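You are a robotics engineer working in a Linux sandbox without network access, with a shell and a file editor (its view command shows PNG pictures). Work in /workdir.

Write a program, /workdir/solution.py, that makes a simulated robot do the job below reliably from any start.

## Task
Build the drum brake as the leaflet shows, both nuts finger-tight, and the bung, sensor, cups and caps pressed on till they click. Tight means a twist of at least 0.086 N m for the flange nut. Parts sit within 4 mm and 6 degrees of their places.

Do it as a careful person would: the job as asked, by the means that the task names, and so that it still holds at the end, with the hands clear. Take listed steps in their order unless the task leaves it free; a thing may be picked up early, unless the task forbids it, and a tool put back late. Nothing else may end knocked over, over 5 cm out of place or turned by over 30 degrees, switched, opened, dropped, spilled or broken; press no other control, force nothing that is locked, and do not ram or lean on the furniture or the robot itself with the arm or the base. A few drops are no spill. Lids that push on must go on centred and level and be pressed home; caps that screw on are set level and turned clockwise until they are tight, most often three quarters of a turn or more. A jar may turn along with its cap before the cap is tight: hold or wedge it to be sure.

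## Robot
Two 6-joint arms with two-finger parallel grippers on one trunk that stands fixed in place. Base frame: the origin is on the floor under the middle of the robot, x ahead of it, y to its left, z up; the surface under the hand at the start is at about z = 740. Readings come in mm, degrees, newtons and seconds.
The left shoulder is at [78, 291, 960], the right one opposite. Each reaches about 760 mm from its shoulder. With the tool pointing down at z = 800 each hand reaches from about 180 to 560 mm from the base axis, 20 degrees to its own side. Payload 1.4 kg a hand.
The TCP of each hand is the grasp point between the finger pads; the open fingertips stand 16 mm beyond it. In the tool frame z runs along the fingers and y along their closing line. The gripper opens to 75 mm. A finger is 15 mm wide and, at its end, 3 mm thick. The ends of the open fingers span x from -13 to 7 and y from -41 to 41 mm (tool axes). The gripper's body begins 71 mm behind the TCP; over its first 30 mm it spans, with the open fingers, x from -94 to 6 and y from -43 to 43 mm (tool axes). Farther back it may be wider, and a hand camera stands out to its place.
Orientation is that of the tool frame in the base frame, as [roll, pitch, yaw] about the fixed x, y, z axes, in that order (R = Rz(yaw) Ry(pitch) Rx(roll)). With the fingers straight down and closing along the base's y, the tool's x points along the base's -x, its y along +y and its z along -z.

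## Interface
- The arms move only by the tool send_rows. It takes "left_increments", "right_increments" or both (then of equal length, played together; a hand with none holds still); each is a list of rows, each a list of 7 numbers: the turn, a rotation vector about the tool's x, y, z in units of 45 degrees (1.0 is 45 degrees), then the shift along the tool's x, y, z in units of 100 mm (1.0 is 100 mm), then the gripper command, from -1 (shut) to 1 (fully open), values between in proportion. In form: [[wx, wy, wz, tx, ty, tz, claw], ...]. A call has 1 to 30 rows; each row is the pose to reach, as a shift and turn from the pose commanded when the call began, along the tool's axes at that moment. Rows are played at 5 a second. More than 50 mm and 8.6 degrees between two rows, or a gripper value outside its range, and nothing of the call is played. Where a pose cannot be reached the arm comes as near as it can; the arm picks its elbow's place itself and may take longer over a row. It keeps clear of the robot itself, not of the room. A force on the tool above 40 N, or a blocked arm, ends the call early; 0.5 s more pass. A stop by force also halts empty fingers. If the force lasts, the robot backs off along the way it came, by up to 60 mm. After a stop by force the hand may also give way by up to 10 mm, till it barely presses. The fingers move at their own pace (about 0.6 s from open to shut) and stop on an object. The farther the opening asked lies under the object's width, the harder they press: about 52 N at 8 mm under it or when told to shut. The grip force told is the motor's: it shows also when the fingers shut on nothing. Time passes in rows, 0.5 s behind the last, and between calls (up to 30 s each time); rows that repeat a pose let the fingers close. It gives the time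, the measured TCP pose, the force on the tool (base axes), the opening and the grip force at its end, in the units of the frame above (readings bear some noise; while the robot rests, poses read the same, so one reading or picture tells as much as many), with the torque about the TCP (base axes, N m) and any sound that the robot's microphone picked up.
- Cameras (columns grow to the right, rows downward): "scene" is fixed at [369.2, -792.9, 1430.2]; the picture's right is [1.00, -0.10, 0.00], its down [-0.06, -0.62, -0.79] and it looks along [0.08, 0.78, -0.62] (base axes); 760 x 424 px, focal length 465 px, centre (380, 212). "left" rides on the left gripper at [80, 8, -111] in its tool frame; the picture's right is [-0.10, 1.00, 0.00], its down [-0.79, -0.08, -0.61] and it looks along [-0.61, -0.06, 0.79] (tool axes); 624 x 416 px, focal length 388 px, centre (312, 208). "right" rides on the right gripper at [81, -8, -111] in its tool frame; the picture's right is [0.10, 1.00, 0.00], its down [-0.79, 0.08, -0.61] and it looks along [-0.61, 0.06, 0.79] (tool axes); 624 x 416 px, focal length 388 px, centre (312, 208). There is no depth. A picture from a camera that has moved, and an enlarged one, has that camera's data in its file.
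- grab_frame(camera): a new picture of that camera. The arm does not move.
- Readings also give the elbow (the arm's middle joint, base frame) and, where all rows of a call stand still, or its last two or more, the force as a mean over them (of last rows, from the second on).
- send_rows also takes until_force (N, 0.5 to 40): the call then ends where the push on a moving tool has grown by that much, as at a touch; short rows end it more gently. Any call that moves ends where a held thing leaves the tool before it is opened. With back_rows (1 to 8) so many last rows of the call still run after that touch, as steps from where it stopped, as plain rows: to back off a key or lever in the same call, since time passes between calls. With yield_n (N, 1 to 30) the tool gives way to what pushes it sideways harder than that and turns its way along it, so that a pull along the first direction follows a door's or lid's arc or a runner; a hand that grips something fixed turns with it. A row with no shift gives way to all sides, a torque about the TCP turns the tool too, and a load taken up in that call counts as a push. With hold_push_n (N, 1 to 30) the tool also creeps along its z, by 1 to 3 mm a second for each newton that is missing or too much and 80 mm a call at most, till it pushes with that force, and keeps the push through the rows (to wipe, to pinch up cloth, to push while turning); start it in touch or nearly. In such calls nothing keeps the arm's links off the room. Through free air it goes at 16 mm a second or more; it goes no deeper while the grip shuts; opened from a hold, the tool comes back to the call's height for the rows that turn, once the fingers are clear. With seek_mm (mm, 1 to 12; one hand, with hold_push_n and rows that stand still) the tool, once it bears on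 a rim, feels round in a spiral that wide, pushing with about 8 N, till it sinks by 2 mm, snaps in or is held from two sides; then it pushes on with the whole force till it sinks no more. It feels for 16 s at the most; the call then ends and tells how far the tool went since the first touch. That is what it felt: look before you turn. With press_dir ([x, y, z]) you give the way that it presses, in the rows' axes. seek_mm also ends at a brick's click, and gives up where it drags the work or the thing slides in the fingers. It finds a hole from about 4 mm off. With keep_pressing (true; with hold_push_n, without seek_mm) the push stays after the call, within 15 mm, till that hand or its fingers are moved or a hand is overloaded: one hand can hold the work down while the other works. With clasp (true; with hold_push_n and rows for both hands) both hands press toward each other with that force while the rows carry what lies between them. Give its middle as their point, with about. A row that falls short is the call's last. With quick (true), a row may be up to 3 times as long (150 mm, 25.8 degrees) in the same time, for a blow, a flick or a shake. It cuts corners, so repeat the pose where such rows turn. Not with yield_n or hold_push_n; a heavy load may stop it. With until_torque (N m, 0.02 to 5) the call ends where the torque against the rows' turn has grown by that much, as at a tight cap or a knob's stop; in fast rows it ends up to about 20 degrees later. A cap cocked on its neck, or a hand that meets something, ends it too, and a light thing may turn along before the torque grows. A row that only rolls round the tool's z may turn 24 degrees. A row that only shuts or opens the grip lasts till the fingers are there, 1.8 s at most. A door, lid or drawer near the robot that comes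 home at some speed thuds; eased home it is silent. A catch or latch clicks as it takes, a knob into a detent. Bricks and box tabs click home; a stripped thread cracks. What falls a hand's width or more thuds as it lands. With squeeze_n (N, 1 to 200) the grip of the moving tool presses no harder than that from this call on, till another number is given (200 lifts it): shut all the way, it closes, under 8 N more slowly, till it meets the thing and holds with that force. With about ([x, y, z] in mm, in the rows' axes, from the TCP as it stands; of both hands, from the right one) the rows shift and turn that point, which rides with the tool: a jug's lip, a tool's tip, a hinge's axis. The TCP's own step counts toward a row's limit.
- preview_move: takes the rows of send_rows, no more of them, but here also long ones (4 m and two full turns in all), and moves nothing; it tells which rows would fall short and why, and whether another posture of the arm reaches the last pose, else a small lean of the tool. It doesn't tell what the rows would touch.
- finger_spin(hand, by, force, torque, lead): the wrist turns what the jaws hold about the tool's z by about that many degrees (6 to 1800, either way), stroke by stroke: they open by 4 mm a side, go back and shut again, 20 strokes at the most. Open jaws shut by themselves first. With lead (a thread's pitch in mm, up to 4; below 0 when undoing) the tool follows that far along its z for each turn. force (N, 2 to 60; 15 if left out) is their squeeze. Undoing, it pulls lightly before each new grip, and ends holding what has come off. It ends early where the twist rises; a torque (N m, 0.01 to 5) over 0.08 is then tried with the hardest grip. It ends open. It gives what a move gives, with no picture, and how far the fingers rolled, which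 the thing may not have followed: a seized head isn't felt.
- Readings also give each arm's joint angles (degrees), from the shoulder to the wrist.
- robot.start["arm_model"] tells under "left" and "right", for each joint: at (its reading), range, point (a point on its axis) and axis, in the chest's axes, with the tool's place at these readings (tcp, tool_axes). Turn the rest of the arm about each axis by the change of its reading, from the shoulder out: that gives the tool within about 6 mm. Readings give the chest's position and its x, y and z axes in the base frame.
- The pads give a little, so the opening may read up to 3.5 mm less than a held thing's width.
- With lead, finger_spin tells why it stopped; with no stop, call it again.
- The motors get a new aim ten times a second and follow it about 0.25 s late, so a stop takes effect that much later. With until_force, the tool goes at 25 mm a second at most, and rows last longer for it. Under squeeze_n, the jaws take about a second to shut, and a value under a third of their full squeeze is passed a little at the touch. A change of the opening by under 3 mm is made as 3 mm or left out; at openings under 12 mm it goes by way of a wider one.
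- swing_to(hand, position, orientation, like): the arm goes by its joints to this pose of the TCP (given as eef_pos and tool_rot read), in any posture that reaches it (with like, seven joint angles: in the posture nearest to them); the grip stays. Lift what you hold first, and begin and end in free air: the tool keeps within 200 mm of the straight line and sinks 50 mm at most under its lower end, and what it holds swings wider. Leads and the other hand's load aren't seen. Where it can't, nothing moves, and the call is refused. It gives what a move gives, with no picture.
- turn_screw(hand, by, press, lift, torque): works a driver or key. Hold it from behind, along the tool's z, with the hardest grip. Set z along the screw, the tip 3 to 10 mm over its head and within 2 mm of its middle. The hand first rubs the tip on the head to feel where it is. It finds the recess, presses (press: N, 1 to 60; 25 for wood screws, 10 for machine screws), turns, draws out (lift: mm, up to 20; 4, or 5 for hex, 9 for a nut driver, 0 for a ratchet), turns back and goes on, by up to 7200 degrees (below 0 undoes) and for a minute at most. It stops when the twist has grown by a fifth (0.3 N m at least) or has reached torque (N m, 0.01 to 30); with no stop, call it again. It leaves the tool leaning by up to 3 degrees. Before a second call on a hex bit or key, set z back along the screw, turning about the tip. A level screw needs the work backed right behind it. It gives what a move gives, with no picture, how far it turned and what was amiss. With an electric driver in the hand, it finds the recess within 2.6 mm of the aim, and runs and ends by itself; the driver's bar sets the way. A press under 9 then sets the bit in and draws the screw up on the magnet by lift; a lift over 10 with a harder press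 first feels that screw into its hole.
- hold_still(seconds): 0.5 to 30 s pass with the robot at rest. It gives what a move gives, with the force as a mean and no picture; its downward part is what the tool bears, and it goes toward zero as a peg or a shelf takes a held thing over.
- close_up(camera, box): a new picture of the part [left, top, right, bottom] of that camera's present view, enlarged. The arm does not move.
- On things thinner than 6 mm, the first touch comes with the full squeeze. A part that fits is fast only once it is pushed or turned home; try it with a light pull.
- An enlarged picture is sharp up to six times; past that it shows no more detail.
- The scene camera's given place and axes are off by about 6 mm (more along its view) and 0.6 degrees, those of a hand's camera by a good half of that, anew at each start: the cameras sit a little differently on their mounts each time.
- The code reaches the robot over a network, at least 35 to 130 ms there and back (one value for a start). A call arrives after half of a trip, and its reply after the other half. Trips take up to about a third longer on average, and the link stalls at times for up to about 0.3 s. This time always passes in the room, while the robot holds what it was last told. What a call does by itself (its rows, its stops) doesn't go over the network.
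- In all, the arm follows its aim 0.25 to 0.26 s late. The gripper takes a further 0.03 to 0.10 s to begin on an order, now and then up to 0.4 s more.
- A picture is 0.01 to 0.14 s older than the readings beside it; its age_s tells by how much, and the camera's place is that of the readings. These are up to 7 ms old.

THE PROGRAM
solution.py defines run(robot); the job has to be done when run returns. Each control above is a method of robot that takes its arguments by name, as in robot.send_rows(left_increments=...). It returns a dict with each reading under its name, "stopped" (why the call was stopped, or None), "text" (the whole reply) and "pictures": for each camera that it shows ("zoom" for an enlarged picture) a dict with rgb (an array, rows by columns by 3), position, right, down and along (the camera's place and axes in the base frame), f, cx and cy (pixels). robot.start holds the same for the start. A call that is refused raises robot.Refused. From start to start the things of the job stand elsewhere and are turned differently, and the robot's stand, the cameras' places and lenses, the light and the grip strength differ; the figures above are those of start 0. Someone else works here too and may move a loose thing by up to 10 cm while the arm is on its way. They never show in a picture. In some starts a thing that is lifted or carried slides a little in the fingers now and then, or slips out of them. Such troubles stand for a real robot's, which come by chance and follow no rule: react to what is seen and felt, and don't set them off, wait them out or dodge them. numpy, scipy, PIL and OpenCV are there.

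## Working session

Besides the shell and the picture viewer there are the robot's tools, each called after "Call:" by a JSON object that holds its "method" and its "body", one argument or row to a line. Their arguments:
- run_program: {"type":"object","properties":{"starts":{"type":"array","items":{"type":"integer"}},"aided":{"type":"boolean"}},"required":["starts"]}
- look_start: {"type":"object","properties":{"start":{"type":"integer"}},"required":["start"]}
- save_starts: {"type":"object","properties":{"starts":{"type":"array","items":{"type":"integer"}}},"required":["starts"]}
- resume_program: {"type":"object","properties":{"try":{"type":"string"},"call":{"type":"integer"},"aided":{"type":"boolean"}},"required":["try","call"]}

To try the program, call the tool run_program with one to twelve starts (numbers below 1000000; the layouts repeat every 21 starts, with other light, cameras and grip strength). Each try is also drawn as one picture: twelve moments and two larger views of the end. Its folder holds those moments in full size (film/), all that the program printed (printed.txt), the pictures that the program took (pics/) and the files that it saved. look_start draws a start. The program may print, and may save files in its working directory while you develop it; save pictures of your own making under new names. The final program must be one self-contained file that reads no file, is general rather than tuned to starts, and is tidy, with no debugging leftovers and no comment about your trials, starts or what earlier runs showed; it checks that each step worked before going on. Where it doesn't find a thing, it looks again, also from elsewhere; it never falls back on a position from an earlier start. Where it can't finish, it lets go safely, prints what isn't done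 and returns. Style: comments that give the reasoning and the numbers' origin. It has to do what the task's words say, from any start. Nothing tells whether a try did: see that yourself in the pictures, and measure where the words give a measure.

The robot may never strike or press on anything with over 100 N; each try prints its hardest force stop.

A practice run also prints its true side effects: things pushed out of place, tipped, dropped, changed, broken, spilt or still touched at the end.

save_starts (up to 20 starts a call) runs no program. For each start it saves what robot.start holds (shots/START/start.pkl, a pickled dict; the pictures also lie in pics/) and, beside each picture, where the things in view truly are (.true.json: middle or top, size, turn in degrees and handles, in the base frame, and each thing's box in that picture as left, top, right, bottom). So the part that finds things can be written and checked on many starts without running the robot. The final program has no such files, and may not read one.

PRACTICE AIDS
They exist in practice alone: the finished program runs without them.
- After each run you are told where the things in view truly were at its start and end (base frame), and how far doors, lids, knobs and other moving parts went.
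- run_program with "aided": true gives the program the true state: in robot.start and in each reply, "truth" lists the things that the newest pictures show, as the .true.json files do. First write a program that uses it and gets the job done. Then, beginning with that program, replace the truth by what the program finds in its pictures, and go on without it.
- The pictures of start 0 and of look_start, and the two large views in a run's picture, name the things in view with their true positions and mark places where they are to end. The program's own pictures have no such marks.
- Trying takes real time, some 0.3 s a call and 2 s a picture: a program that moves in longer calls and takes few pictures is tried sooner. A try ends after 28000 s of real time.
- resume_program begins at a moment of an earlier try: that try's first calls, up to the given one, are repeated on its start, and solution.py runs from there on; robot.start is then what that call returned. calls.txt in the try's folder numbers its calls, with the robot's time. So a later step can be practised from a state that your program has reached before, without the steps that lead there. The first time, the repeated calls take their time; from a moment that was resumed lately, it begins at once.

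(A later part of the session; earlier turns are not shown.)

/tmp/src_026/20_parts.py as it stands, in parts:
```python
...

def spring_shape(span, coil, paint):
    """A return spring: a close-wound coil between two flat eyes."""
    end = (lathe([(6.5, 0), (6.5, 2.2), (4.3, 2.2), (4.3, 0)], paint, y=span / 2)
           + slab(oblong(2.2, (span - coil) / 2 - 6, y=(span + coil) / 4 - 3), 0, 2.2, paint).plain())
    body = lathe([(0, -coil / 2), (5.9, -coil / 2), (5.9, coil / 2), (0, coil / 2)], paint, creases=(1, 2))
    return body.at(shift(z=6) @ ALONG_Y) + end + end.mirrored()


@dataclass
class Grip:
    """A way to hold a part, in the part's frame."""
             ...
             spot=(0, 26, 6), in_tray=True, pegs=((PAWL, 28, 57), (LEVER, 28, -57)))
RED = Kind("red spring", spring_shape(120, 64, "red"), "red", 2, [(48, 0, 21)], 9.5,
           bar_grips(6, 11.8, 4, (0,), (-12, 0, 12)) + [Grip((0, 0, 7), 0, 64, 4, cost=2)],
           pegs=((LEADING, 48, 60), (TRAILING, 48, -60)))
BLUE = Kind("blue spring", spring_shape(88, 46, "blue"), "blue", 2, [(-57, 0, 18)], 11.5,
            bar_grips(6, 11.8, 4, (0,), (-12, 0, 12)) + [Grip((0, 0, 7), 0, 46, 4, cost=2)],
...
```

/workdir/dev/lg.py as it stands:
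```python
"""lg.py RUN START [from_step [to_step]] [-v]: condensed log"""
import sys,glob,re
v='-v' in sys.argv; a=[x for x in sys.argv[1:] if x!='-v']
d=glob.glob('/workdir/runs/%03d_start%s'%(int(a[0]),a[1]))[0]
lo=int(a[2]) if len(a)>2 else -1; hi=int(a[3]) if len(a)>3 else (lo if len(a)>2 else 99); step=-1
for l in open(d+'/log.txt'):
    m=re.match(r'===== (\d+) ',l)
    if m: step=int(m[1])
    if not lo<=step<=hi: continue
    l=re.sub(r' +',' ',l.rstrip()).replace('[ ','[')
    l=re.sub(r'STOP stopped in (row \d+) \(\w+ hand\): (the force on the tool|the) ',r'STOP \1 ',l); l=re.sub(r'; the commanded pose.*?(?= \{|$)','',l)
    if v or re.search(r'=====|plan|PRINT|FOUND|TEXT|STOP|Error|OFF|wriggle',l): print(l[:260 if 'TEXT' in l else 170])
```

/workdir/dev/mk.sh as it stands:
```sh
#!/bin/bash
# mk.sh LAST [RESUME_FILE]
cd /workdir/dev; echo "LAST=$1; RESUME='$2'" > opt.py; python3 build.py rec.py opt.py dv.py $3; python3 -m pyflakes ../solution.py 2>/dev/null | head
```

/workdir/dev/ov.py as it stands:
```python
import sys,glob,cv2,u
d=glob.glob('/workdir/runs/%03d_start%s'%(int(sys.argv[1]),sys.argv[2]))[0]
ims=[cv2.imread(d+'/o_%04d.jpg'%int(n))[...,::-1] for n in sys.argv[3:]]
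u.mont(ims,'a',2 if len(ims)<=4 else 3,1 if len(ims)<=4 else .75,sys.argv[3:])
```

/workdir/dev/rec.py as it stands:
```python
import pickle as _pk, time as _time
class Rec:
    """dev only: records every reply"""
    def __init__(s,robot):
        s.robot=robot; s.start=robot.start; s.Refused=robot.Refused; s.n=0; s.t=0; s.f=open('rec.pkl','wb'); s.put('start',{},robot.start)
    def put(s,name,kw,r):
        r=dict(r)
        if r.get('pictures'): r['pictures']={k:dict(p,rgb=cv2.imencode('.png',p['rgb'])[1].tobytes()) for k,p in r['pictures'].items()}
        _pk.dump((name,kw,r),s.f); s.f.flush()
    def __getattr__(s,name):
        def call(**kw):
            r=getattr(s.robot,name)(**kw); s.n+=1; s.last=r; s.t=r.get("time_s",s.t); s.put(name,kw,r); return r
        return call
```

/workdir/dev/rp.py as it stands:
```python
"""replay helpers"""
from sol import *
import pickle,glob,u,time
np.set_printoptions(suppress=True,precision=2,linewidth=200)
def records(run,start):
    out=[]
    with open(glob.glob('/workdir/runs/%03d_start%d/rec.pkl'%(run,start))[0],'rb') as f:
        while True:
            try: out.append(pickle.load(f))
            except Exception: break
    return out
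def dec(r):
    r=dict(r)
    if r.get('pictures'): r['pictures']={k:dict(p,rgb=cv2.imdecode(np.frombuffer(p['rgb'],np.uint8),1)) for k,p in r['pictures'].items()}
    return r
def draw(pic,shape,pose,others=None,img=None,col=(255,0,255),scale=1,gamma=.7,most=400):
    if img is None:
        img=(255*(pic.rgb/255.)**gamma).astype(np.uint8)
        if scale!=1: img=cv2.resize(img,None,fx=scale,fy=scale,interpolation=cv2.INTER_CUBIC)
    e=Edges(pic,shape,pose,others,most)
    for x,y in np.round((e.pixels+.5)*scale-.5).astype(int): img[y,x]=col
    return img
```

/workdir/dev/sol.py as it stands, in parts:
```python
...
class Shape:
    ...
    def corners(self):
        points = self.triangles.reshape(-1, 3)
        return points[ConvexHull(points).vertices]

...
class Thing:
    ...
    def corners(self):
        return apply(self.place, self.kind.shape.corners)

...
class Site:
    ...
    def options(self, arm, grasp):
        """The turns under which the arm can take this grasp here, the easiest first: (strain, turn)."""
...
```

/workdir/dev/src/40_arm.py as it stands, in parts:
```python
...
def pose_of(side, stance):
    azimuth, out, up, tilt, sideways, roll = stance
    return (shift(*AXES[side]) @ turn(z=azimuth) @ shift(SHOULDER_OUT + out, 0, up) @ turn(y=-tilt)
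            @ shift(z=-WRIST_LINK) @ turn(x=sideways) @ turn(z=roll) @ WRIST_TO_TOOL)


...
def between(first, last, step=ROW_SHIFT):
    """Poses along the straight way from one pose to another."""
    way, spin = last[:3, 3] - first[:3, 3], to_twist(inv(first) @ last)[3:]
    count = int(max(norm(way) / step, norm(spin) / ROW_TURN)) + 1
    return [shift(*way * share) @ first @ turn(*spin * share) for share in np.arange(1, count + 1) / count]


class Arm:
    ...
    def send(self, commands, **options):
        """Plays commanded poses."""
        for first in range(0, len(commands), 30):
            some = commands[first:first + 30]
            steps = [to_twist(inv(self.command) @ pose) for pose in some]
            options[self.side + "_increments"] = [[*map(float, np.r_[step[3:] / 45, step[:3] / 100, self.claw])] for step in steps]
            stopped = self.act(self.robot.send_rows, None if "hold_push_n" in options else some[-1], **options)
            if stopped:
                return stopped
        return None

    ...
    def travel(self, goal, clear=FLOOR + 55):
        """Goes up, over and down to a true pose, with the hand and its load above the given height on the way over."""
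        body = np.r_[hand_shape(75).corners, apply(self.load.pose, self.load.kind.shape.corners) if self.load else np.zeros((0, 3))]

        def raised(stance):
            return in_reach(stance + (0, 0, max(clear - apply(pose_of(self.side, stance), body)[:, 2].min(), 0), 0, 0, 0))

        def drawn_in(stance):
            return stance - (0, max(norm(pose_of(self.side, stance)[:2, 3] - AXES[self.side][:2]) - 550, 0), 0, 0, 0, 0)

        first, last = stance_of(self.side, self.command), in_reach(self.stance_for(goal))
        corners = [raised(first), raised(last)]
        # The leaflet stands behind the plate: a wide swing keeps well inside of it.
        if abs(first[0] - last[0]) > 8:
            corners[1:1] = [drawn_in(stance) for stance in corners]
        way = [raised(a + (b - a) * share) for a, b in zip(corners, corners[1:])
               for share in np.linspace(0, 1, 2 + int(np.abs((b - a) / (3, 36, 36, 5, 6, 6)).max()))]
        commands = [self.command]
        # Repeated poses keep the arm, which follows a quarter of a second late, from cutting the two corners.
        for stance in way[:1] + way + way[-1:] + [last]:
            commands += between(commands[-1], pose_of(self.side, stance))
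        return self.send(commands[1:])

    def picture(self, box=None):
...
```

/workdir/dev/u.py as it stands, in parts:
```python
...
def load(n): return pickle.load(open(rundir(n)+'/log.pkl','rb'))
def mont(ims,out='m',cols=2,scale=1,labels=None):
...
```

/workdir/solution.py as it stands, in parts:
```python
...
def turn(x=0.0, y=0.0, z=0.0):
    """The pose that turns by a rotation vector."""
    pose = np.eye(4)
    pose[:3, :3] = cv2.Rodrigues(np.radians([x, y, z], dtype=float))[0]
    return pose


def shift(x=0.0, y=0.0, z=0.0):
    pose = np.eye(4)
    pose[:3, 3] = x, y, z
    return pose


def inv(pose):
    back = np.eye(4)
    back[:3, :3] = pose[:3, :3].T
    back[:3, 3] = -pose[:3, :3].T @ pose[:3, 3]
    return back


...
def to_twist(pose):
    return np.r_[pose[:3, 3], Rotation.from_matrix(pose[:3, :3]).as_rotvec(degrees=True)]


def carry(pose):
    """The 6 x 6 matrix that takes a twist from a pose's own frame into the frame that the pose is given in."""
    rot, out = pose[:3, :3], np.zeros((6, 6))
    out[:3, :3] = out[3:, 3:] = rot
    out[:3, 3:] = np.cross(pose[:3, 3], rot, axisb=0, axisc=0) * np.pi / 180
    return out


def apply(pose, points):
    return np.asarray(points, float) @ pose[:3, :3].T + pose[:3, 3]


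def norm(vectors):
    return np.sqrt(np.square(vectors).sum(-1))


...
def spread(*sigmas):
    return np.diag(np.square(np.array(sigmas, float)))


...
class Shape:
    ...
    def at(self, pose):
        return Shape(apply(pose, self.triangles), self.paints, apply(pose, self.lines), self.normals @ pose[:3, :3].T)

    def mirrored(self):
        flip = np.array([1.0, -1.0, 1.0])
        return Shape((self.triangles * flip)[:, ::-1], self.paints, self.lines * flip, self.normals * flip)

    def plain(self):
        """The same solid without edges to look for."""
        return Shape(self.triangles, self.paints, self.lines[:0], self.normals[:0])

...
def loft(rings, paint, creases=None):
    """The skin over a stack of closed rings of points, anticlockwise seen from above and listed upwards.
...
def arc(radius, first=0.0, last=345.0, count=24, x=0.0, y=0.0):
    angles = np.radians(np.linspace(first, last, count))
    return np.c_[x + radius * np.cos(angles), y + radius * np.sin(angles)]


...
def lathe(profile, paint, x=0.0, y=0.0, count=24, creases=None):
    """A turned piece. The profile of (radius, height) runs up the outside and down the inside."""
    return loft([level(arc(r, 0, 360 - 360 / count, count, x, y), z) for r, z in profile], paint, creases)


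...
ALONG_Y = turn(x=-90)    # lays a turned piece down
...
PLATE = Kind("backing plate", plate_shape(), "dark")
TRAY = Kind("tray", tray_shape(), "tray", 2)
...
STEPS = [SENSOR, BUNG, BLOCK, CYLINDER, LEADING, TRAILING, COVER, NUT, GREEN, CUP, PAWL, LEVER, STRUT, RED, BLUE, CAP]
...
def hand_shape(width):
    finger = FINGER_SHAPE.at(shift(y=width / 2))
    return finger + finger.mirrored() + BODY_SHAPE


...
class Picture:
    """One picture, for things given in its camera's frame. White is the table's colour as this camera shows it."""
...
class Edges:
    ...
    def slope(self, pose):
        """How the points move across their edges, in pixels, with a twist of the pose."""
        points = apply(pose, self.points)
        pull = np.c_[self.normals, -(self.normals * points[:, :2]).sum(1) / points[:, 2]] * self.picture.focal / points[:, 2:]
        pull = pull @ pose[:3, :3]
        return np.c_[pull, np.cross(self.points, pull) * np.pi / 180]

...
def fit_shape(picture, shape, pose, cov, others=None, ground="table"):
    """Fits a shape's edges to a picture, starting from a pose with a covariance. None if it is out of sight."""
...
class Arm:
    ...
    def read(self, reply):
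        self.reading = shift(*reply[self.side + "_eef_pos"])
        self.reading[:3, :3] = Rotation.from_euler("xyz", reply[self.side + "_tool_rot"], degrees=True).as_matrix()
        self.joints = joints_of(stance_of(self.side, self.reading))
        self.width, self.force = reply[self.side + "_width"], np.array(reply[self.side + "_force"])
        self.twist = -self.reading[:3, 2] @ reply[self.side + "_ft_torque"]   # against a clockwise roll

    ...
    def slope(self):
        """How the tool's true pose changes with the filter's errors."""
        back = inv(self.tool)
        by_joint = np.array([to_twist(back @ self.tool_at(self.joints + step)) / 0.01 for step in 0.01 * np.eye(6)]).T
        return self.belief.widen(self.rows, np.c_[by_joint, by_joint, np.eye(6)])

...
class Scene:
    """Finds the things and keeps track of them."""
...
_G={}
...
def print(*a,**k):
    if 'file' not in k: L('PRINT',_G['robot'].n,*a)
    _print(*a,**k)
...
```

```bash
cd /workdir/dev; python3 lg.py 28 1 16 -v | cut -c1-190 | head -70
```

```text
===== 16 red spring
plan red spring [758.6 -264.1 740.0] 3 0 right cost 9.9 lean 52 w64 in 0 out 0 (array([52.0, 0.3, 0.2]), array([-9.4, -51.4, -102.0])) (75, 75) RELAY [360.0 -100.0]
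648 travel l by [-271.2 330.2 82.8] miss [-0.4 -3.0 6.0] 0.7 f[2.3 -0.1 -0.6] w15.8
649 travel r by [435.8 109.7 -130.8] miss [6.2 0.4 6.8] 0.5 f[2.3 0.9 -1.1] w74.9
 see red spring q0.55 moved [-3.0 -8.0 -0.8 -0.0 0.1 1.4]
651 glide r by [8.2 -7.6 -33.2] miss [-3.1 -0.1 -1.6] 0.8 f[-7.2 1.5 1.3] w74.9
 see red spring q0.56 moved [-2.1 1.6 -0.7 -0.1 0.2 0.0]
653 glide r by [1.2 1.7 -13.5] miss [-0.4 -0.5 -1.5] 0.7 f[-2.9 -0.5 1.0] w74.9 {'until_force': 9.0}
654 glide r by [0.3 0.4 0.8] miss [-0.6 -0.5 -1.4] 0.0 f[-3.4 -0.2 0.9] w74.9
655 glide r by [0.4 0.4 0.9] miss [0.3 0.2 0.1] 0.1 f[-3.7 0.1 1.0] w74.9
656 send r [744.5 -270.6 759.8] r0 tw-0.10 f[1.8 -0.9 -0.4] w62.6
657 glide r by [0.0 0.0 40.0] miss [-2.3 -0.0 -5.5] 0.8 f[-0.2 -0.4 -2.6] w62.6
 see red spring q0.72 moved [9.5 0.5 -2.2 -0.5 4.1 2.3]
660 travel r by [-396.6 186.9 -14.6] miss [2.9 1.6 1.9] 0.5 f[0.0 -1.0 1.2] w62.6
 see backing pl q0.42 moved [-0.3 1.4 -0.6 0.1 0.1 0.1]
 see red spring q0.78
 OFF [-220.3 -141.6 -27.5 0.2 0.4 -46.3]
662 glide r by [-3.3 0.1 -16.6] miss [1.7 -0.2 -0.4] 0.4 f[0.1 1.1 -0.4] w62.6
663 glide r by [-1.7 0.2 -15.6] miss [1.4 -3.2 14.0] 1.4 f[0.2 0.9 -0.2] w62.6 STOP row 3 changed by as much as was asked {'until_force': 6}
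664 send r [347.1 -83.8 763.6] r-113 tw0.04 f[-0.3 -1.2 -0.9] w74.9
665 glide r by [0.0 0.0 45.0] miss [-0.8 -1.1 0.1] 0.2 f[-0.7 -0.3 0.0] w74.9
 see red spring q0.57 moved [-0.4 -1.0 -0.6 0.1 0.1 -0.4]
plan red spring [361.4 -104.4 739.9] -45 0 left cost 6.2 lean 28 w64 in 0 out 0 (array([27.7, 4.5, 8.5]), array([24.8, 13.1, 26.3])) (75, 75)
668 travel r by [-56.3 -290.1 120.7] miss [-1.9 -0.1 -5.2] 0.9 f[2.5 -0.1 -0.6] w74.9
670 travel l by [60.8 -465.5 -127.7] miss [1.1 -1.4 2.8] 0.7 f[-1.4 -0.4 1.8] w74.9
 see red spring q0.57 moved [1.7 3.9 -1.5 0.7 0.3 -1.9]
672 glide l by [7.7 -2.6 -35.7] miss [1.1 2.1 -0.3] 0.6 f[-1.2 0.8 1.3] w74.9
 see red spring q0.54
674 glide l by [-1.4 -2.0 0.4] miss [0.8 0.4 -1.0] 0.1 f[-1.7 2.9 0.9] w74.9
675 glide l by [-1.1 -0.9 -13.3] miss [-0.2 -0.4 2.1] 0.3 f[-0.8 0.7 0.5] w74.9 {'until_force': 9.0}
676 glide l by [0.2 0.4 -2.1] miss [-0.3 -0.3 1.0] 0.1 f[-1.0 0.0 3.1] w74.9
677 glide l by [0.2 0.2 -0.9] miss [-0.2 -0.2 0.4] 0.1 f[-1.0 0.1 4.1] w74.9
678 glide l by [0.2 0.2 -0.6] miss [-0.1 0.4 0.2] 0.0 f[-3.0 1.1 5.2] w74.9
679 send l [360.1 -100.6 763.0] r6 tw-0.02 f[0.0 -0.4 5.7] w62.6
680 glide l by [0.0 0.0 40.0] miss [-1.3 2.0 -6.1] 0.5 f[0.2 0.0 -1.7] w62.6
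 see red spring q0.55
682 travel l by [219.1 144.5 40.4] miss [-1.2 -0.2 0.6] 1.0 f[-2.9 1.6 -1.6] w62.6
 see backing pl q0.45 moved [0.1 -1.2 1.0 -0.1 -0.1 -0.2]
 see leading sh q0.60 moved [0.8 -1.7 -1.8 -0.3 -0.4 0.5]
 see trailing s q0.34
 see red spring q0.59
 OFF [-2.4 2.5 26.0 1.1 1.2 -0.3]
684 glide l by [1.9 -2.1 -12.6] miss [0.5 0.9 -0.1] 0.4 f[3.0 -0.7 -0.6] w62.6
 see backing pl q0.59 moved [-0.4 -2.5 1.5 -0.3 -0.1 -0.1]
 see leading sh q0.77
 see trailing s q0.74
 see red spring q0.52 moved [0.6 -1.0 -1.1 -0.3 8.8 -1.6]
 OFF [1.7 2.6 10.9 0.3 8.9 -1.4]
Traceback (most recent call last):
 File "solution.py", line 1821, in run
 try: ok=job.fit_part(*todo[i])
 ~~~~~~~~~~~~^^^^^^^^^^
 File "solution.py", line 1708, in fit_part
 self.put(thing, plan, seat)
 ~~~~~~~~^^^^^^^^^^^^^^^^^^^
 File "solution.py", line 1670, in put
 arm.wriggle(goal(kind.travel - 5), 1 + 0.3 * attempt, 9)
 ~~~~~~~~~~~^^^^^^^^^^^^^^^^^^^^^^^^^^^^^^^^^^^^^^^^^^^^^
 File "solution.py", line 1762, in g
 r=f(s,*a,**k)
 File "solution.py", line 951, in wriggle
 return self.send(commands)
 ~~~~~~~~~^^^^^^^^^^
 File "solution.py", line 901, in send
 stopped = self.act(self.robot.send_rows, None if "hold_push_n" in options else some[-1], **options)
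 File "solution.py", line 1762, in g
 r=f(s,*a,**k)
 File "solution.py", line 887, in act
 width, reply = self.width, control(**arguments)
 ~~~~~~~^^^^^^^^^^^^^
```

```bash
cd /workdir/dev; python3 ov.py 28 1 658 673 683 685
```

```text
(no output)
```

View /workdir/v/a.png

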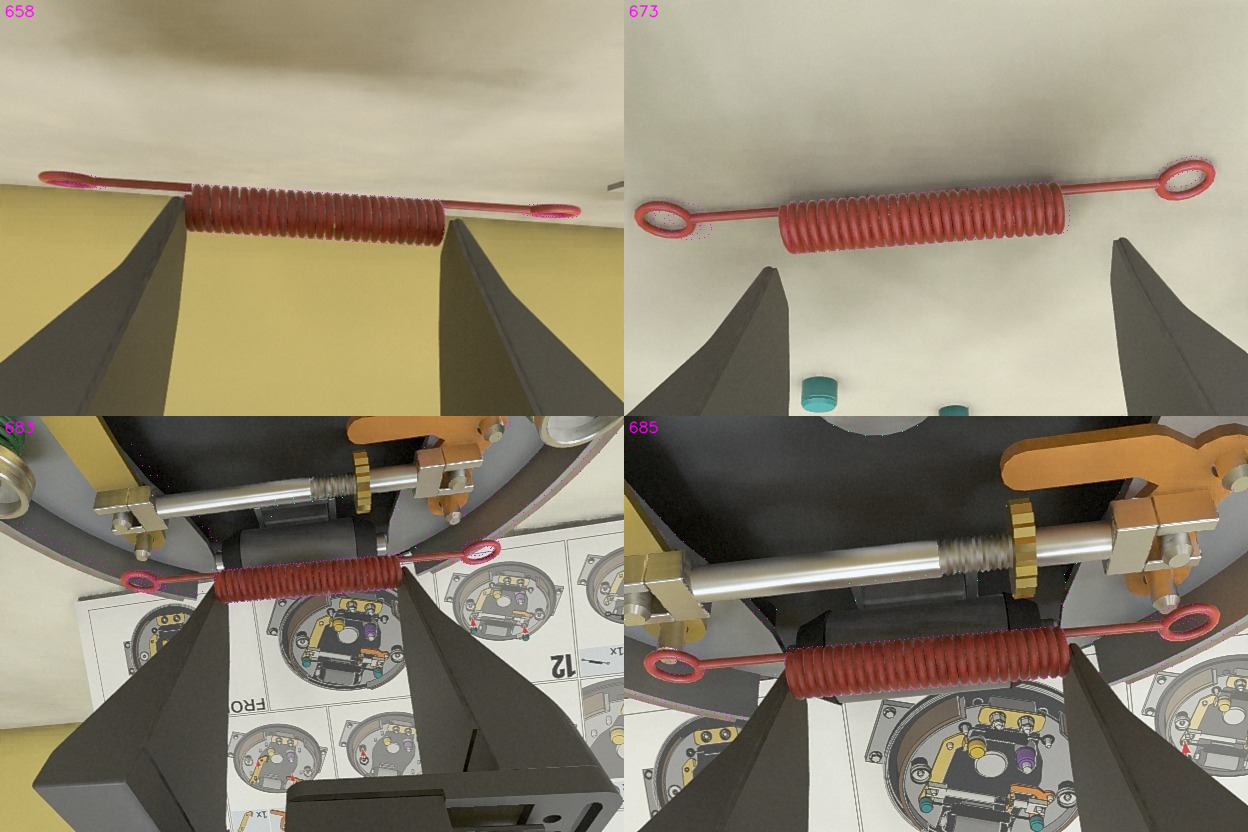

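```bash
cd /workdir/dev; cat > replay.py <<'EOF'
"""replay.py RUN START: re-executes a run's own solution on its recorded replies; saves every measure to /tmp/meas_RUN_START.pkl"""
import sys,os,glob,pickle,types,tempfile,numpy as np
from rp import records,dec
run,start=int(sys.argv[1]),int(sys.argv[2]); R=records(run,start); d=glob.glob('/workdir/runs/%03d_start%d'%(run,start))[0]
os.chdir(tempfile.mkdtemp())
class Done(BaseException): pass
class Rb:
    start=dec(R[0][2]); i=0
    class Refused(Exception): pass
    def __getattr__(s,name):
        def call(**k):
            s.i+=1
            if s.i>=len(R): raise Done
            assert R[s.i][0]==name,(s.i,name,R[s.i][0]); return dec(R[s.i][2])
        return call
m=types.ModuleType('solution'); sys.modules['solution']=m
exec(compile(open(d+'/solution.py').read(),'s','exec'),m.__dict__)
out=[]; rb=Rb(); f=m.Scene.measure
def g(s,arm,pic,thing,*a,**k):
    before=m.inv(arm.camera)@thing.place; slope=thing.slope()-m.carry(m.inv(thing.place)@arm.tool)@arm.slope(); cov=slope@s.belief.cov@slope.T
    q=f(s,arm,pic,thing,*a,**k)
    out.append(dict(n=m._G['robot'].n,i=rb.i,kind=thing.kind.name,before=before,cov=cov,pose=m.inv(arm.camera)@thing.place,camera=arm.camera,white=arm.white,mount=arm.mount,width=arm.width,q=q,held=bool(thing.holder),
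       others=[(t.kind.name,m.inv(arm.camera)@t.place) for t in s.things if t is not thing]))
    return q
m.Scene.measure=g
try: m.run(rb)
except Done: pass
pickle.dump(out,open('/tmp/meas_%d_%d.pkl'%(run,start),'wb')); print(len(out),'measures')
EOF
cat >> rp.py <<'EOF'
K={k.name:k for k in STEPS+[TRAY,PLATE]}
def measures(run,start,kind=None):
    R=records(run,start)
    for m in pickle.load(open('/tmp/meas_%d_%d.pkl'%(run,start),'rb')):
        if kind and m['kind']!=kind: continue
        m['pic']=Picture(next(iter(dec(R[m['i']][2])['pictures'].values())),m['white'])
        m['hand']=hand_shape(round(m['width'],1)).at(inv(m['mount']))
        m['around']=m['hand']+sum(K[n].shape.plain().at(p) for n,p in m['others'] if norm(p[:3,3]-m['pose'][:3,3])<170) if m['others'] and any(norm(p[:3,3]-m['pose'][:3,3])<170 for n,p in m['others']) else m['hand']
        yield m
EOF
python3 replay.py 28 1 2>&1 | tail -3
cat > m_spr.py <<'EOF'
from rp import *
def ends(span,coil,paint,R=5.4,w=1.1):
    section=np.insert(arc(w,330,0,12,R,w),1,0,1)
    eye=loft([apply(turn(z=a),section) for a in np.linspace(0,360,25)],paint,())
    end=eye.at(shift(y=span/2))+lathe([(w,coil/2),(w,span/2-R)],paint,count=12,creases=()).at(shift(z=w)@ALONG_Y)
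    return end+end.mirrored()
def body(coil,r,z,paint): return lathe([(0,-coil/2),(r,-coil/2),(r,coil/2),(0,coil/2)],paint,creases=(1,2)).at(shift(z=z)@ALONG_Y)
if __name__=='__main__':
  ims=[]
  for m in measures(28,1,'red spring'):
    S=ends(120,64,'red')+body(64,5.9,6,'red').plain()
    f=fit_shape(m['pic'],S,m['pose'],spread(4,4,4,2,3,2),m['around'])
    best=max(((fit_shape(m['pic'],body(c,r,z,'red'),f.pose,spread(*[.01]*6),m['around']).quality,c,r,z) for c in (62,63,64,65,66) for r in (5.3,5.6,5.9,6.2) for z in (5.4,5.7,6,6.3)))
    print(m['n'],'%.2f %.2f'%(m['q'],f.quality),to_twist(inv(m['pose'])@f.pose),best)
    if m['n'] in (658,673,683,685): ims.append(draw(m['pic'],ends(120,64,'red')+body(64,5.9,6,'red'),f.pose,m['around']))
  u.mont(ims,'a')
EOF
python3 m_spr.py
```

```text
17 measures
650 0.55 0.83 [ 2.84  1.49 -0.56 -0.42 -0.49 -1.03] (np.float64(0.713476597921955), 62, 5.3, 6.3)
652 0.56 0.84 [ 5.33  2.58 -0.2  -0.3   1.42 -0.09] (np.float64(0.7866162203450329), 62, 5.3, 6)
658 0.72 0.80 [ 1.41 -0.9  -0.13  0.08  0.2   0.02] (np.float64(0.8017524403322956), 66, 5.6, 6)
661 0.78 0.78 [ 0.94 -0.54 -0.25  0.03  1.08 -0.08] (np.float64(0.8411223952616694), 65, 5.6, 6.3)
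666 0.57 0.82 [-7.08  0.59  2.43 -0.89 -0.74 -2.17] (np.float64(0.7115928936115448), 62, 5.6, 6)
671 0.57 0.86 [-3.81  0.17  3.65 -0.61 -1.94 -1.21] (np.float64(0.7587478514279287), 62, 5.3, 6.3)
673 0.54 0.85 [-4.23 -0.8   3.17 -0.8  -1.64 -1.75] (np.float64(0.7569491535420407), 62, 5.3, 6.3)
681 0.55 0.84 [-2.35 -0.07  1.54 -0.55 -0.79 -1.52] (np.float64(0.7822203075934016), 62, 5.6, 6)
683 0.59 0.60 [-3.06 -0.75  1.37  0.47 -0.1  -0.96] (np.float64(0.7044279686455149), 62, 5.3, 6.3)
685 0.52 0.49 [-2.68  0.45  1.64 -0.03 -0.06  0.29] (np.float64(0.6417046863283743), 63, 5.6, 5.4)
```

View /workdir/v/a.png

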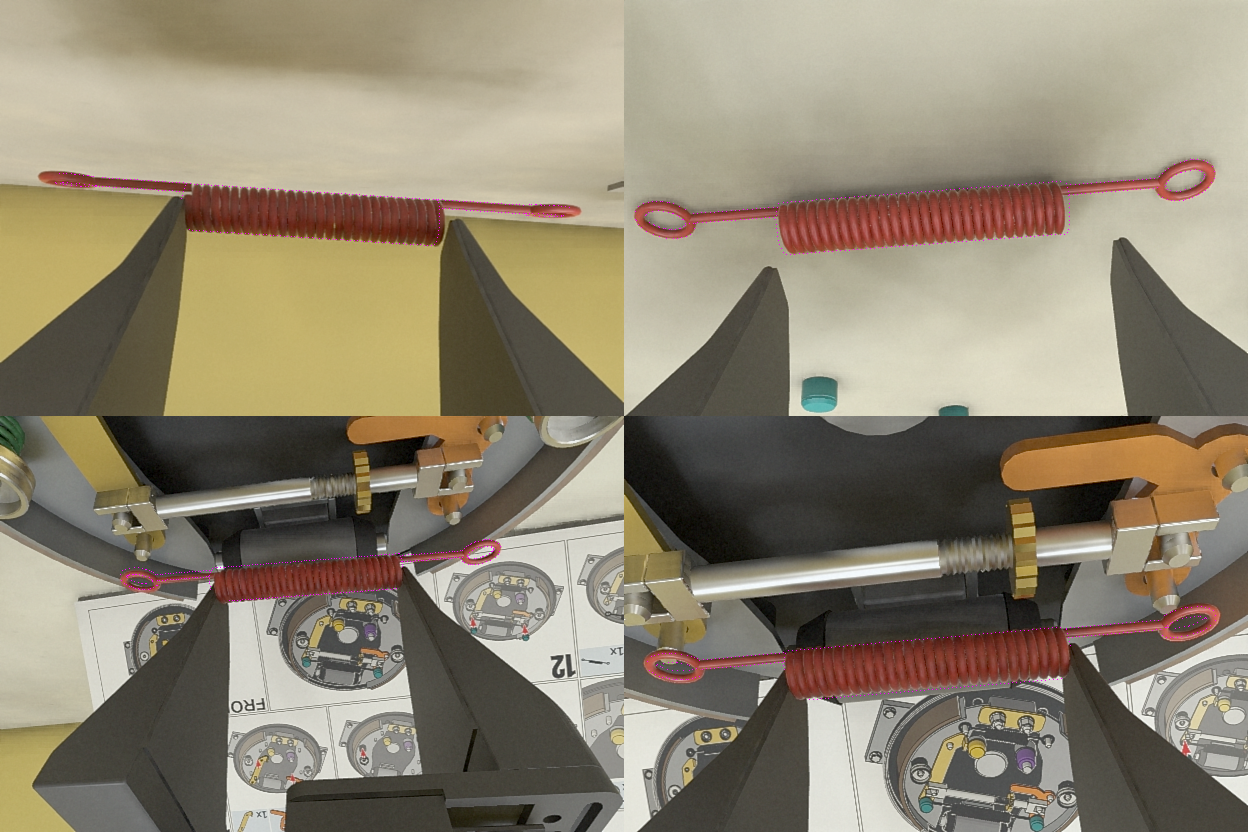

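```bash
cd /workdir/dev; python3 - <<'EOF'
p='src/20_parts.py'; s=open(p).read()
a=s.index('def spring_shape'); b=s.index('@dataclass\nclass Grip')
s=s[:a]+'''def spring_shape(span, coil, paint):
    """A return spring: a close-wound coil between two eyes of round wire."""
    wire = np.insert(arc(1.1, 330, 0, 12, 5.4, 1.1), 1, 0, 1)
    end = (loft([apply(shift(y=span / 2) @ turn(z=angle), wire) for angle in range(0, 361, 20)], paint, ())
           + lathe([(1.1, coil / 2), (1.1, span / 2 - 5.4)], paint, count=12, creases=()).at(shift(z=1.1) @ ALONG_Y))
    body = lathe([(0, -coil / 2), (5.55, -coil / 2), (5.55, coil / 2), (0, coil / 2)], paint, creases=(1, 2))
    return body.at(shift(z=6) @ ALONG_Y) + end + end.mirrored()


'''+s[b:]
s=s.replace('spring_shape(120, 64, "red")','spring_shape(120, 62, "red")').replace('spring_shape(88, 46, "blue")','spring_shape(88, 44, "blue")')
open(p,'w').write(s)
p='src/40_arm.py'; s=open(p).read()
s=s.replace('''        """Plays commanded poses."""
''','''        """Plays commanded poses, with more rows between them where one wouldn't do."""
        if not options.get("quick"):
            commands = [pose for first, last in zip([self.command] + commands, commands) for pose in between(first, last)]
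''')
s=s.replace('''        commands = [self.command]
        # Repeated poses keep the arm, which follows a quarter of a second late, from cutting the two corners.
        for stance in way[:1] + way + way[-1:] + [last]:
            commands += between(commands[-1], pose_of(self.side, stance))
        return self.send(commands[1:])
''','''        # Repeated poses keep the arm, which follows a quarter of a second late, from cutting the two corners.
        return self.send([pose_of(self.side, stance) for stance in way[:1] + way + way[-1:] + [last]])
''')
s=s.replace('''None if "hold_push_n" in options else some[-1], **options)''','''some[-1], **options)''')
open(p,'w').write(s)
EOF
./mk.sh 20 /workdir/runs/027_start1/ck_647.pkl
```

```text
1828 lines
```

Call:
{"method": "resume_program", "body": {
  "try": "027_start1",
  "call": 647
}}

```text
start 1: the program ran to its end; ended at 1549 s after 181 calls; force stops 0; side effects: none; picture: runs/029_start1/film.png
truly, at the start (base frame, mm): wheel cylinder middle [398.0, 240.0, 757.0], turned -89.0 degrees; anchor block middle [471.0, 382.0, 749.0], turned -110.0 degrees; anchor cover plate middle [540.0, 403.0, 754.0], turned -92.0 degrees; leading brake shoe middle [524.0, 176.0, 756.0], turned -84.0 degrees; green hold-down spring middle [559.0, -255.0, 747.0], turned -66.0 degrees; trailing brake shoe middle [510.0, -89.0, 756.0], turned -107.0 degrees; green hold-down spring middle [615.0, -249.0, 747.0], turned -63.0 degrees; handbrake lever middle [689.0, 399.0, 760.0], turned -2.0 degrees; adjuster pawl middle [655.0, 402.0, 760.0], turned -2.0 degrees; adjuster strut middle [592.0, 401.0, 757.0], turned -92.0 degrees; red return spring middle [757.0, -275.0, 746.0], turned -87.0 degrees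; blue return spring middle [689.0, -283.0, 746.0], turned -99.0 degrees; spring cup middle [443.0, -276.0, 744.0], turned -62.0 degrees; teal pivot cap middle [465.0, -218.0, 745.0], turned -80.0 degrees; flange nut middle [344.0, 105.0, 746.0], turned -68.0 degrees; spring cup middle [545.0, -330.0, 744.0], turned -73.0 degrees
truly, at the end (base frame, mm): wheel cylinder middle [608.0, 40.0, 785.0], turned 90.0 degrees; anchor block middle [457.0, 40.0, 777.0], turned 90.0 degrees; anchor cover plate middle [457.0, 40.0, 788.0], turned -90.0 degrees; leading brake shoe middle [533.0, 102.0, 784.0], turned -90.0 degrees; trailing brake shoe middle [533.0, -23.0, 784.0], turned -91.0 degrees; green hold-down spring middle [532.0, -40.0, 793.0], turned 12.0 degrees; handbrake lever middle [540.0, -13.0, 793.0], turned -91.0 degrees; adjuster strut middle [565.0, 39.0, 793.0], turned -90.0 degrees; red return spring middle [584.0, 39.0, 795.0], turned -91.0 degrees; blue return spring middle [479.0, 40.0, 792.0], turned -91.0 degrees; teal pivot cap middle [584.0, -22.0, 797.0], turned -36.0 degrees; flange nut middle [457.0, 55.0, 795.0], turned -60.0 degrees; spring cup middle [535.0, -39.0, 805.0], turned 108.0 degrees; flange nut middle [457.0, 25.0, 795.0], turned -162.0 degrees; yellow inspection bung middle [511.0, 18.0, 779.0], turned -136.0 degrees; leaflet middle [775.0, 83.0, 873.0], turned -86.0 degrees
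```

```bash
cd /workdir/dev; python3 lg.py 29 1 | cut -c1-150
```

```text
===== 16 red spring
plan red spring [758.6 -264.1 740.0] 3 0 right cost 9.9 lean 52 w64 in 0 out 0 (array([52.0, 0.3, 0.2]), array([-9.4, -51.4, -102.0])) (75, 75) RELAY 
 OFF [-219.4 -140.3 -28.9 1.2 0.5 -46.4]
662 glide r by [-0.1 -0.6 -16.1] miss [3.7 -2.3 12.4] 2.1 f[1.5 0.8 1.0] w62.6 STOP row 5 changed by as much as was asked {'until_force': 6}
plan red spring [363.2 -102.5 740.2] -44 0 left cost 6.2 lean 28 w64 in 0 out 0 (array([27.7, 4.6, 8.7]), array([24.8, 13.1, 26.3])) (75, 75)
 OFF [-0.6 1.9 25.2 1.0 0.8 0.1]
 OFF [0.8 0.9 13.2 -0.0 -0.4 0.2]
683 wriggle l by [-0.7 -0.9 -8.6] miss [0.9 -0.2 3.6] 0.4 f[0.5 -0.2 0.1] w62.6
 OFF [1.3 -0.8 8.6 -0.2 -0.5 0.2]
 OFF [0.5 -0.4 19.2 -0.0 -0.4 -0.1]
688 wriggle l by [-0.4 0.3 -14.7] miss [0.4 0.8 -3.5] 0.4 f[3.5 -2.5 0.1] w62.6
 OFF [0.1 0.3 0.7 0.2 0.2 -0.0]
691 wriggle l by [0.3 -0.5 -2.2] miss [-0.0 -0.1 1.7] 0.3 f[-2.0 1.4 -0.4] w62.6
 OFF [0.5 -0.6 0.9 -0.2 -0.3 -0.3]
 OFF [0.5 -0.6 1.0 -0.1 -0.4 -0.2]
 OFF [0.7 -0.7 0.4 0.6 -2.0 -0.0]
===== True [array([1.4, -0.6, 0.4, 0.6, -2.0, -0.1])]
===== 17 blue spring
plan blue spring [694.5 -268.4 740.0] 174 0 right cost 5.0 lean 44 w46 in 0 out 0 (array([43.5, -7.5, -7.8]), array([28.9, -34.8, -46.0])) (66, 66) RE
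 OFF [-114.2 -41.3 -24.6 0.6 5.3 -1.5]
711 glide r by [-0.5 -0.0 -15.3] miss [1.8 0.1 12.8] 1.1 f[0.4 0.3 -1.3] w44.6 STOP row 3 changed by as much as was asked {'until_force': 6}
plan blue spring [357.6 0.3 740.3] -0 0 left cost 2.4 lean 12 w46 in 0 out 0 (array([8.6, 8.3, 43.5]), array([10.1, 6.2, 31.5])) (66, 62)
 OFF [2.9 1.7 29.7 1.3 -0.5 1.1]
 OFF [-0.9 1.2 11.1 0.3 -0.0 0.1]
729 wriggle l by [0.9 -1.2 -4.6] miss [-0.4 0.3 1.3] 0.3 f[2.0 -0.9 0.8] w44.6
 OFF [-0.4 0.2 7.5 0.2 -0.0 -0.1]
732 wriggle l by [-1.0 0.5 -5.8] miss [-0.5 0.3 1.0] 0.4 f[1.7 -2.5 5.6] w44.6
 OFF [0.2 0.1 0.3 0.1 -0.3 -0.3]
 OFF [0.1 0.2 0.5 0.3 -0.3 -0.3]
 OFF [-0.1 0.2 0.5 0.3 0.6 -0.4]
===== True [array([0.6, -0.2, 0.5, 0.3, 0.6, -0.6])]
===== 18 pivot cap
plan pivot cap [467.8 -211.1 740.0] -0 0 right cost 6.3 lean 0 w14 in 0 out 0 (array([-0.0, -0.0, 2.4]), array([-0.0, -0.0, -0.0])) (34, 34) RELAY [36
plan pivot cap [399.5 -211.2 740.0] -0 0 right cost 6.3 lean 0 w14 in 0 out 0 (array([-0.0, -0.0, 0.3]), array([-0.0, -0.0, -0.0])) (34, 34) RELAY [36
 OFF [-225.6 -101.1 -30.2 0.1 0.9 0.0]
753 glide r by [-0.6 0.7 -13.7] miss [0.7 -0.6 12.0] 0.2 f[1.7 2.2 3.5] w13.0 STOP row 3 changed by as much as was asked {'until_force': 6}
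plan pivot cap [467.8 -211.1 740.0] -0 0 right cost 6.3 lean 0 w14 in 0 out 0 (array([-0.0, -0.0, 2.4]), array([-0.0, -0.0, 5.7])) (34, 34) RELAY [360
plan pivot cap [359.3 0.5 740.0] -1 0 left cost 4.8 lean 24 w14 in 0 out 0 (array([24.0, -0.5, -1.2]), array([14.5, 19.1, 51.6])) (34, 22)
 OFF [4.1 2.9 23.1 1.0 -0.3 -0.5]
 OFF [-2.5 2.2 8.6 1.3 0.3 -0.2]
771 wriggle l by [2.5 -2.1 -6.3] miss [2.5 -1.3 4.8] 1.0 f[0.8 0.2 5.9] w12.6
 OFF [3.4 -2.9 8.5 1.0 -1.0 -0.5]
 OFF [1.5 -0.3 15.7 1.1 -0.8 -0.3]
776 wriggle l by [-1.5 0.2 -13.4] miss [-0.4 0.5 -0.2] 0.5 f[3.0 -1.2 1.3] w12.6
 OFF [-0.0 -0.0 2.3 1.1 -0.5 -0.3]
778 send l [576.0 103.4 813.1] r51 tw-0.03 f[2.3 -1.6 6.8] w12.6 TEXT heard: snap
 OFF [0.1 -0.0 1.2 1.1 -0.8 -0.3]
 OFF [0.1 -0.0 0.0 1.1 -0.8 -0.3]
===== True [array([0.8, -0.2, 0.0, 1.1, -0.8, 0.7])]
===== 19 pivot cap
plan pivot cap [467.8 -211.1 740.0] -0 0 right cost 7.7 lean 0 w14 in 0 out 0 (array([-0.0, -0.0, 2.4]), array([-0.0, -0.0, -0.0])) (34, 34) RELAY [36
 OFF [-220.2 17.6 -31.7 0.1 -0.3 -0.5]
796 glide r by [0.4 1.4 -15.3] miss [-0.7 -1.0 11.8] 0.0 f[2.0 2.4 1.4] w13.0 STOP row 4 changed by as much as was asked {'until_force': 6}
plan pivot cap [358.7 -0.6 740.0] 1 0 left cost 6.2 lean 32 w14 in 0 out 0 (array([32.0, 0.5, 0.8]), array([31.9, 1.0, 2.0])) (34, 22)
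 OFF [9.6 11.0 15.8 1.9 -0.6 -0.2]
 OFF [2.9 8.0 8.2 3.2 -0.6 -0.3]
815 wriggle l by [-2.5 -6.8 -5.9] miss [0.4 2.7 2.1] 1.0 f[2.9 1.7 5.4] w13.0
 OFF [0.6 4.5 6.0 1.2 -0.6 0.2]
 OFF [-2.2 -2.8 9.5 -1.3 1.0 -0.3]
820 wriggle l by [2.1 2.9 -7.2] miss [-0.2 -0.0 1.1] 0.3 f[2.9 -1.5 2.2] w13.0
 OFF [-0.0 -0.2 3.2 -1.6 0.9 -0.2]
823 send l [576.0 -9.9 809.2] r1 tw-0.01 f[-2.1 1.2 13.8] w13.0 TEXT heard: snap
 OFF [0.0 -0.3 1.8 -1.9 0.8 -0.2]
 OFF [0.8 -0.7 0.9 -1.5 -0.5 -0.3]
===== True [array([1.3, -0.6, 0.9, -1.5, -0.5, -0.3])]
```

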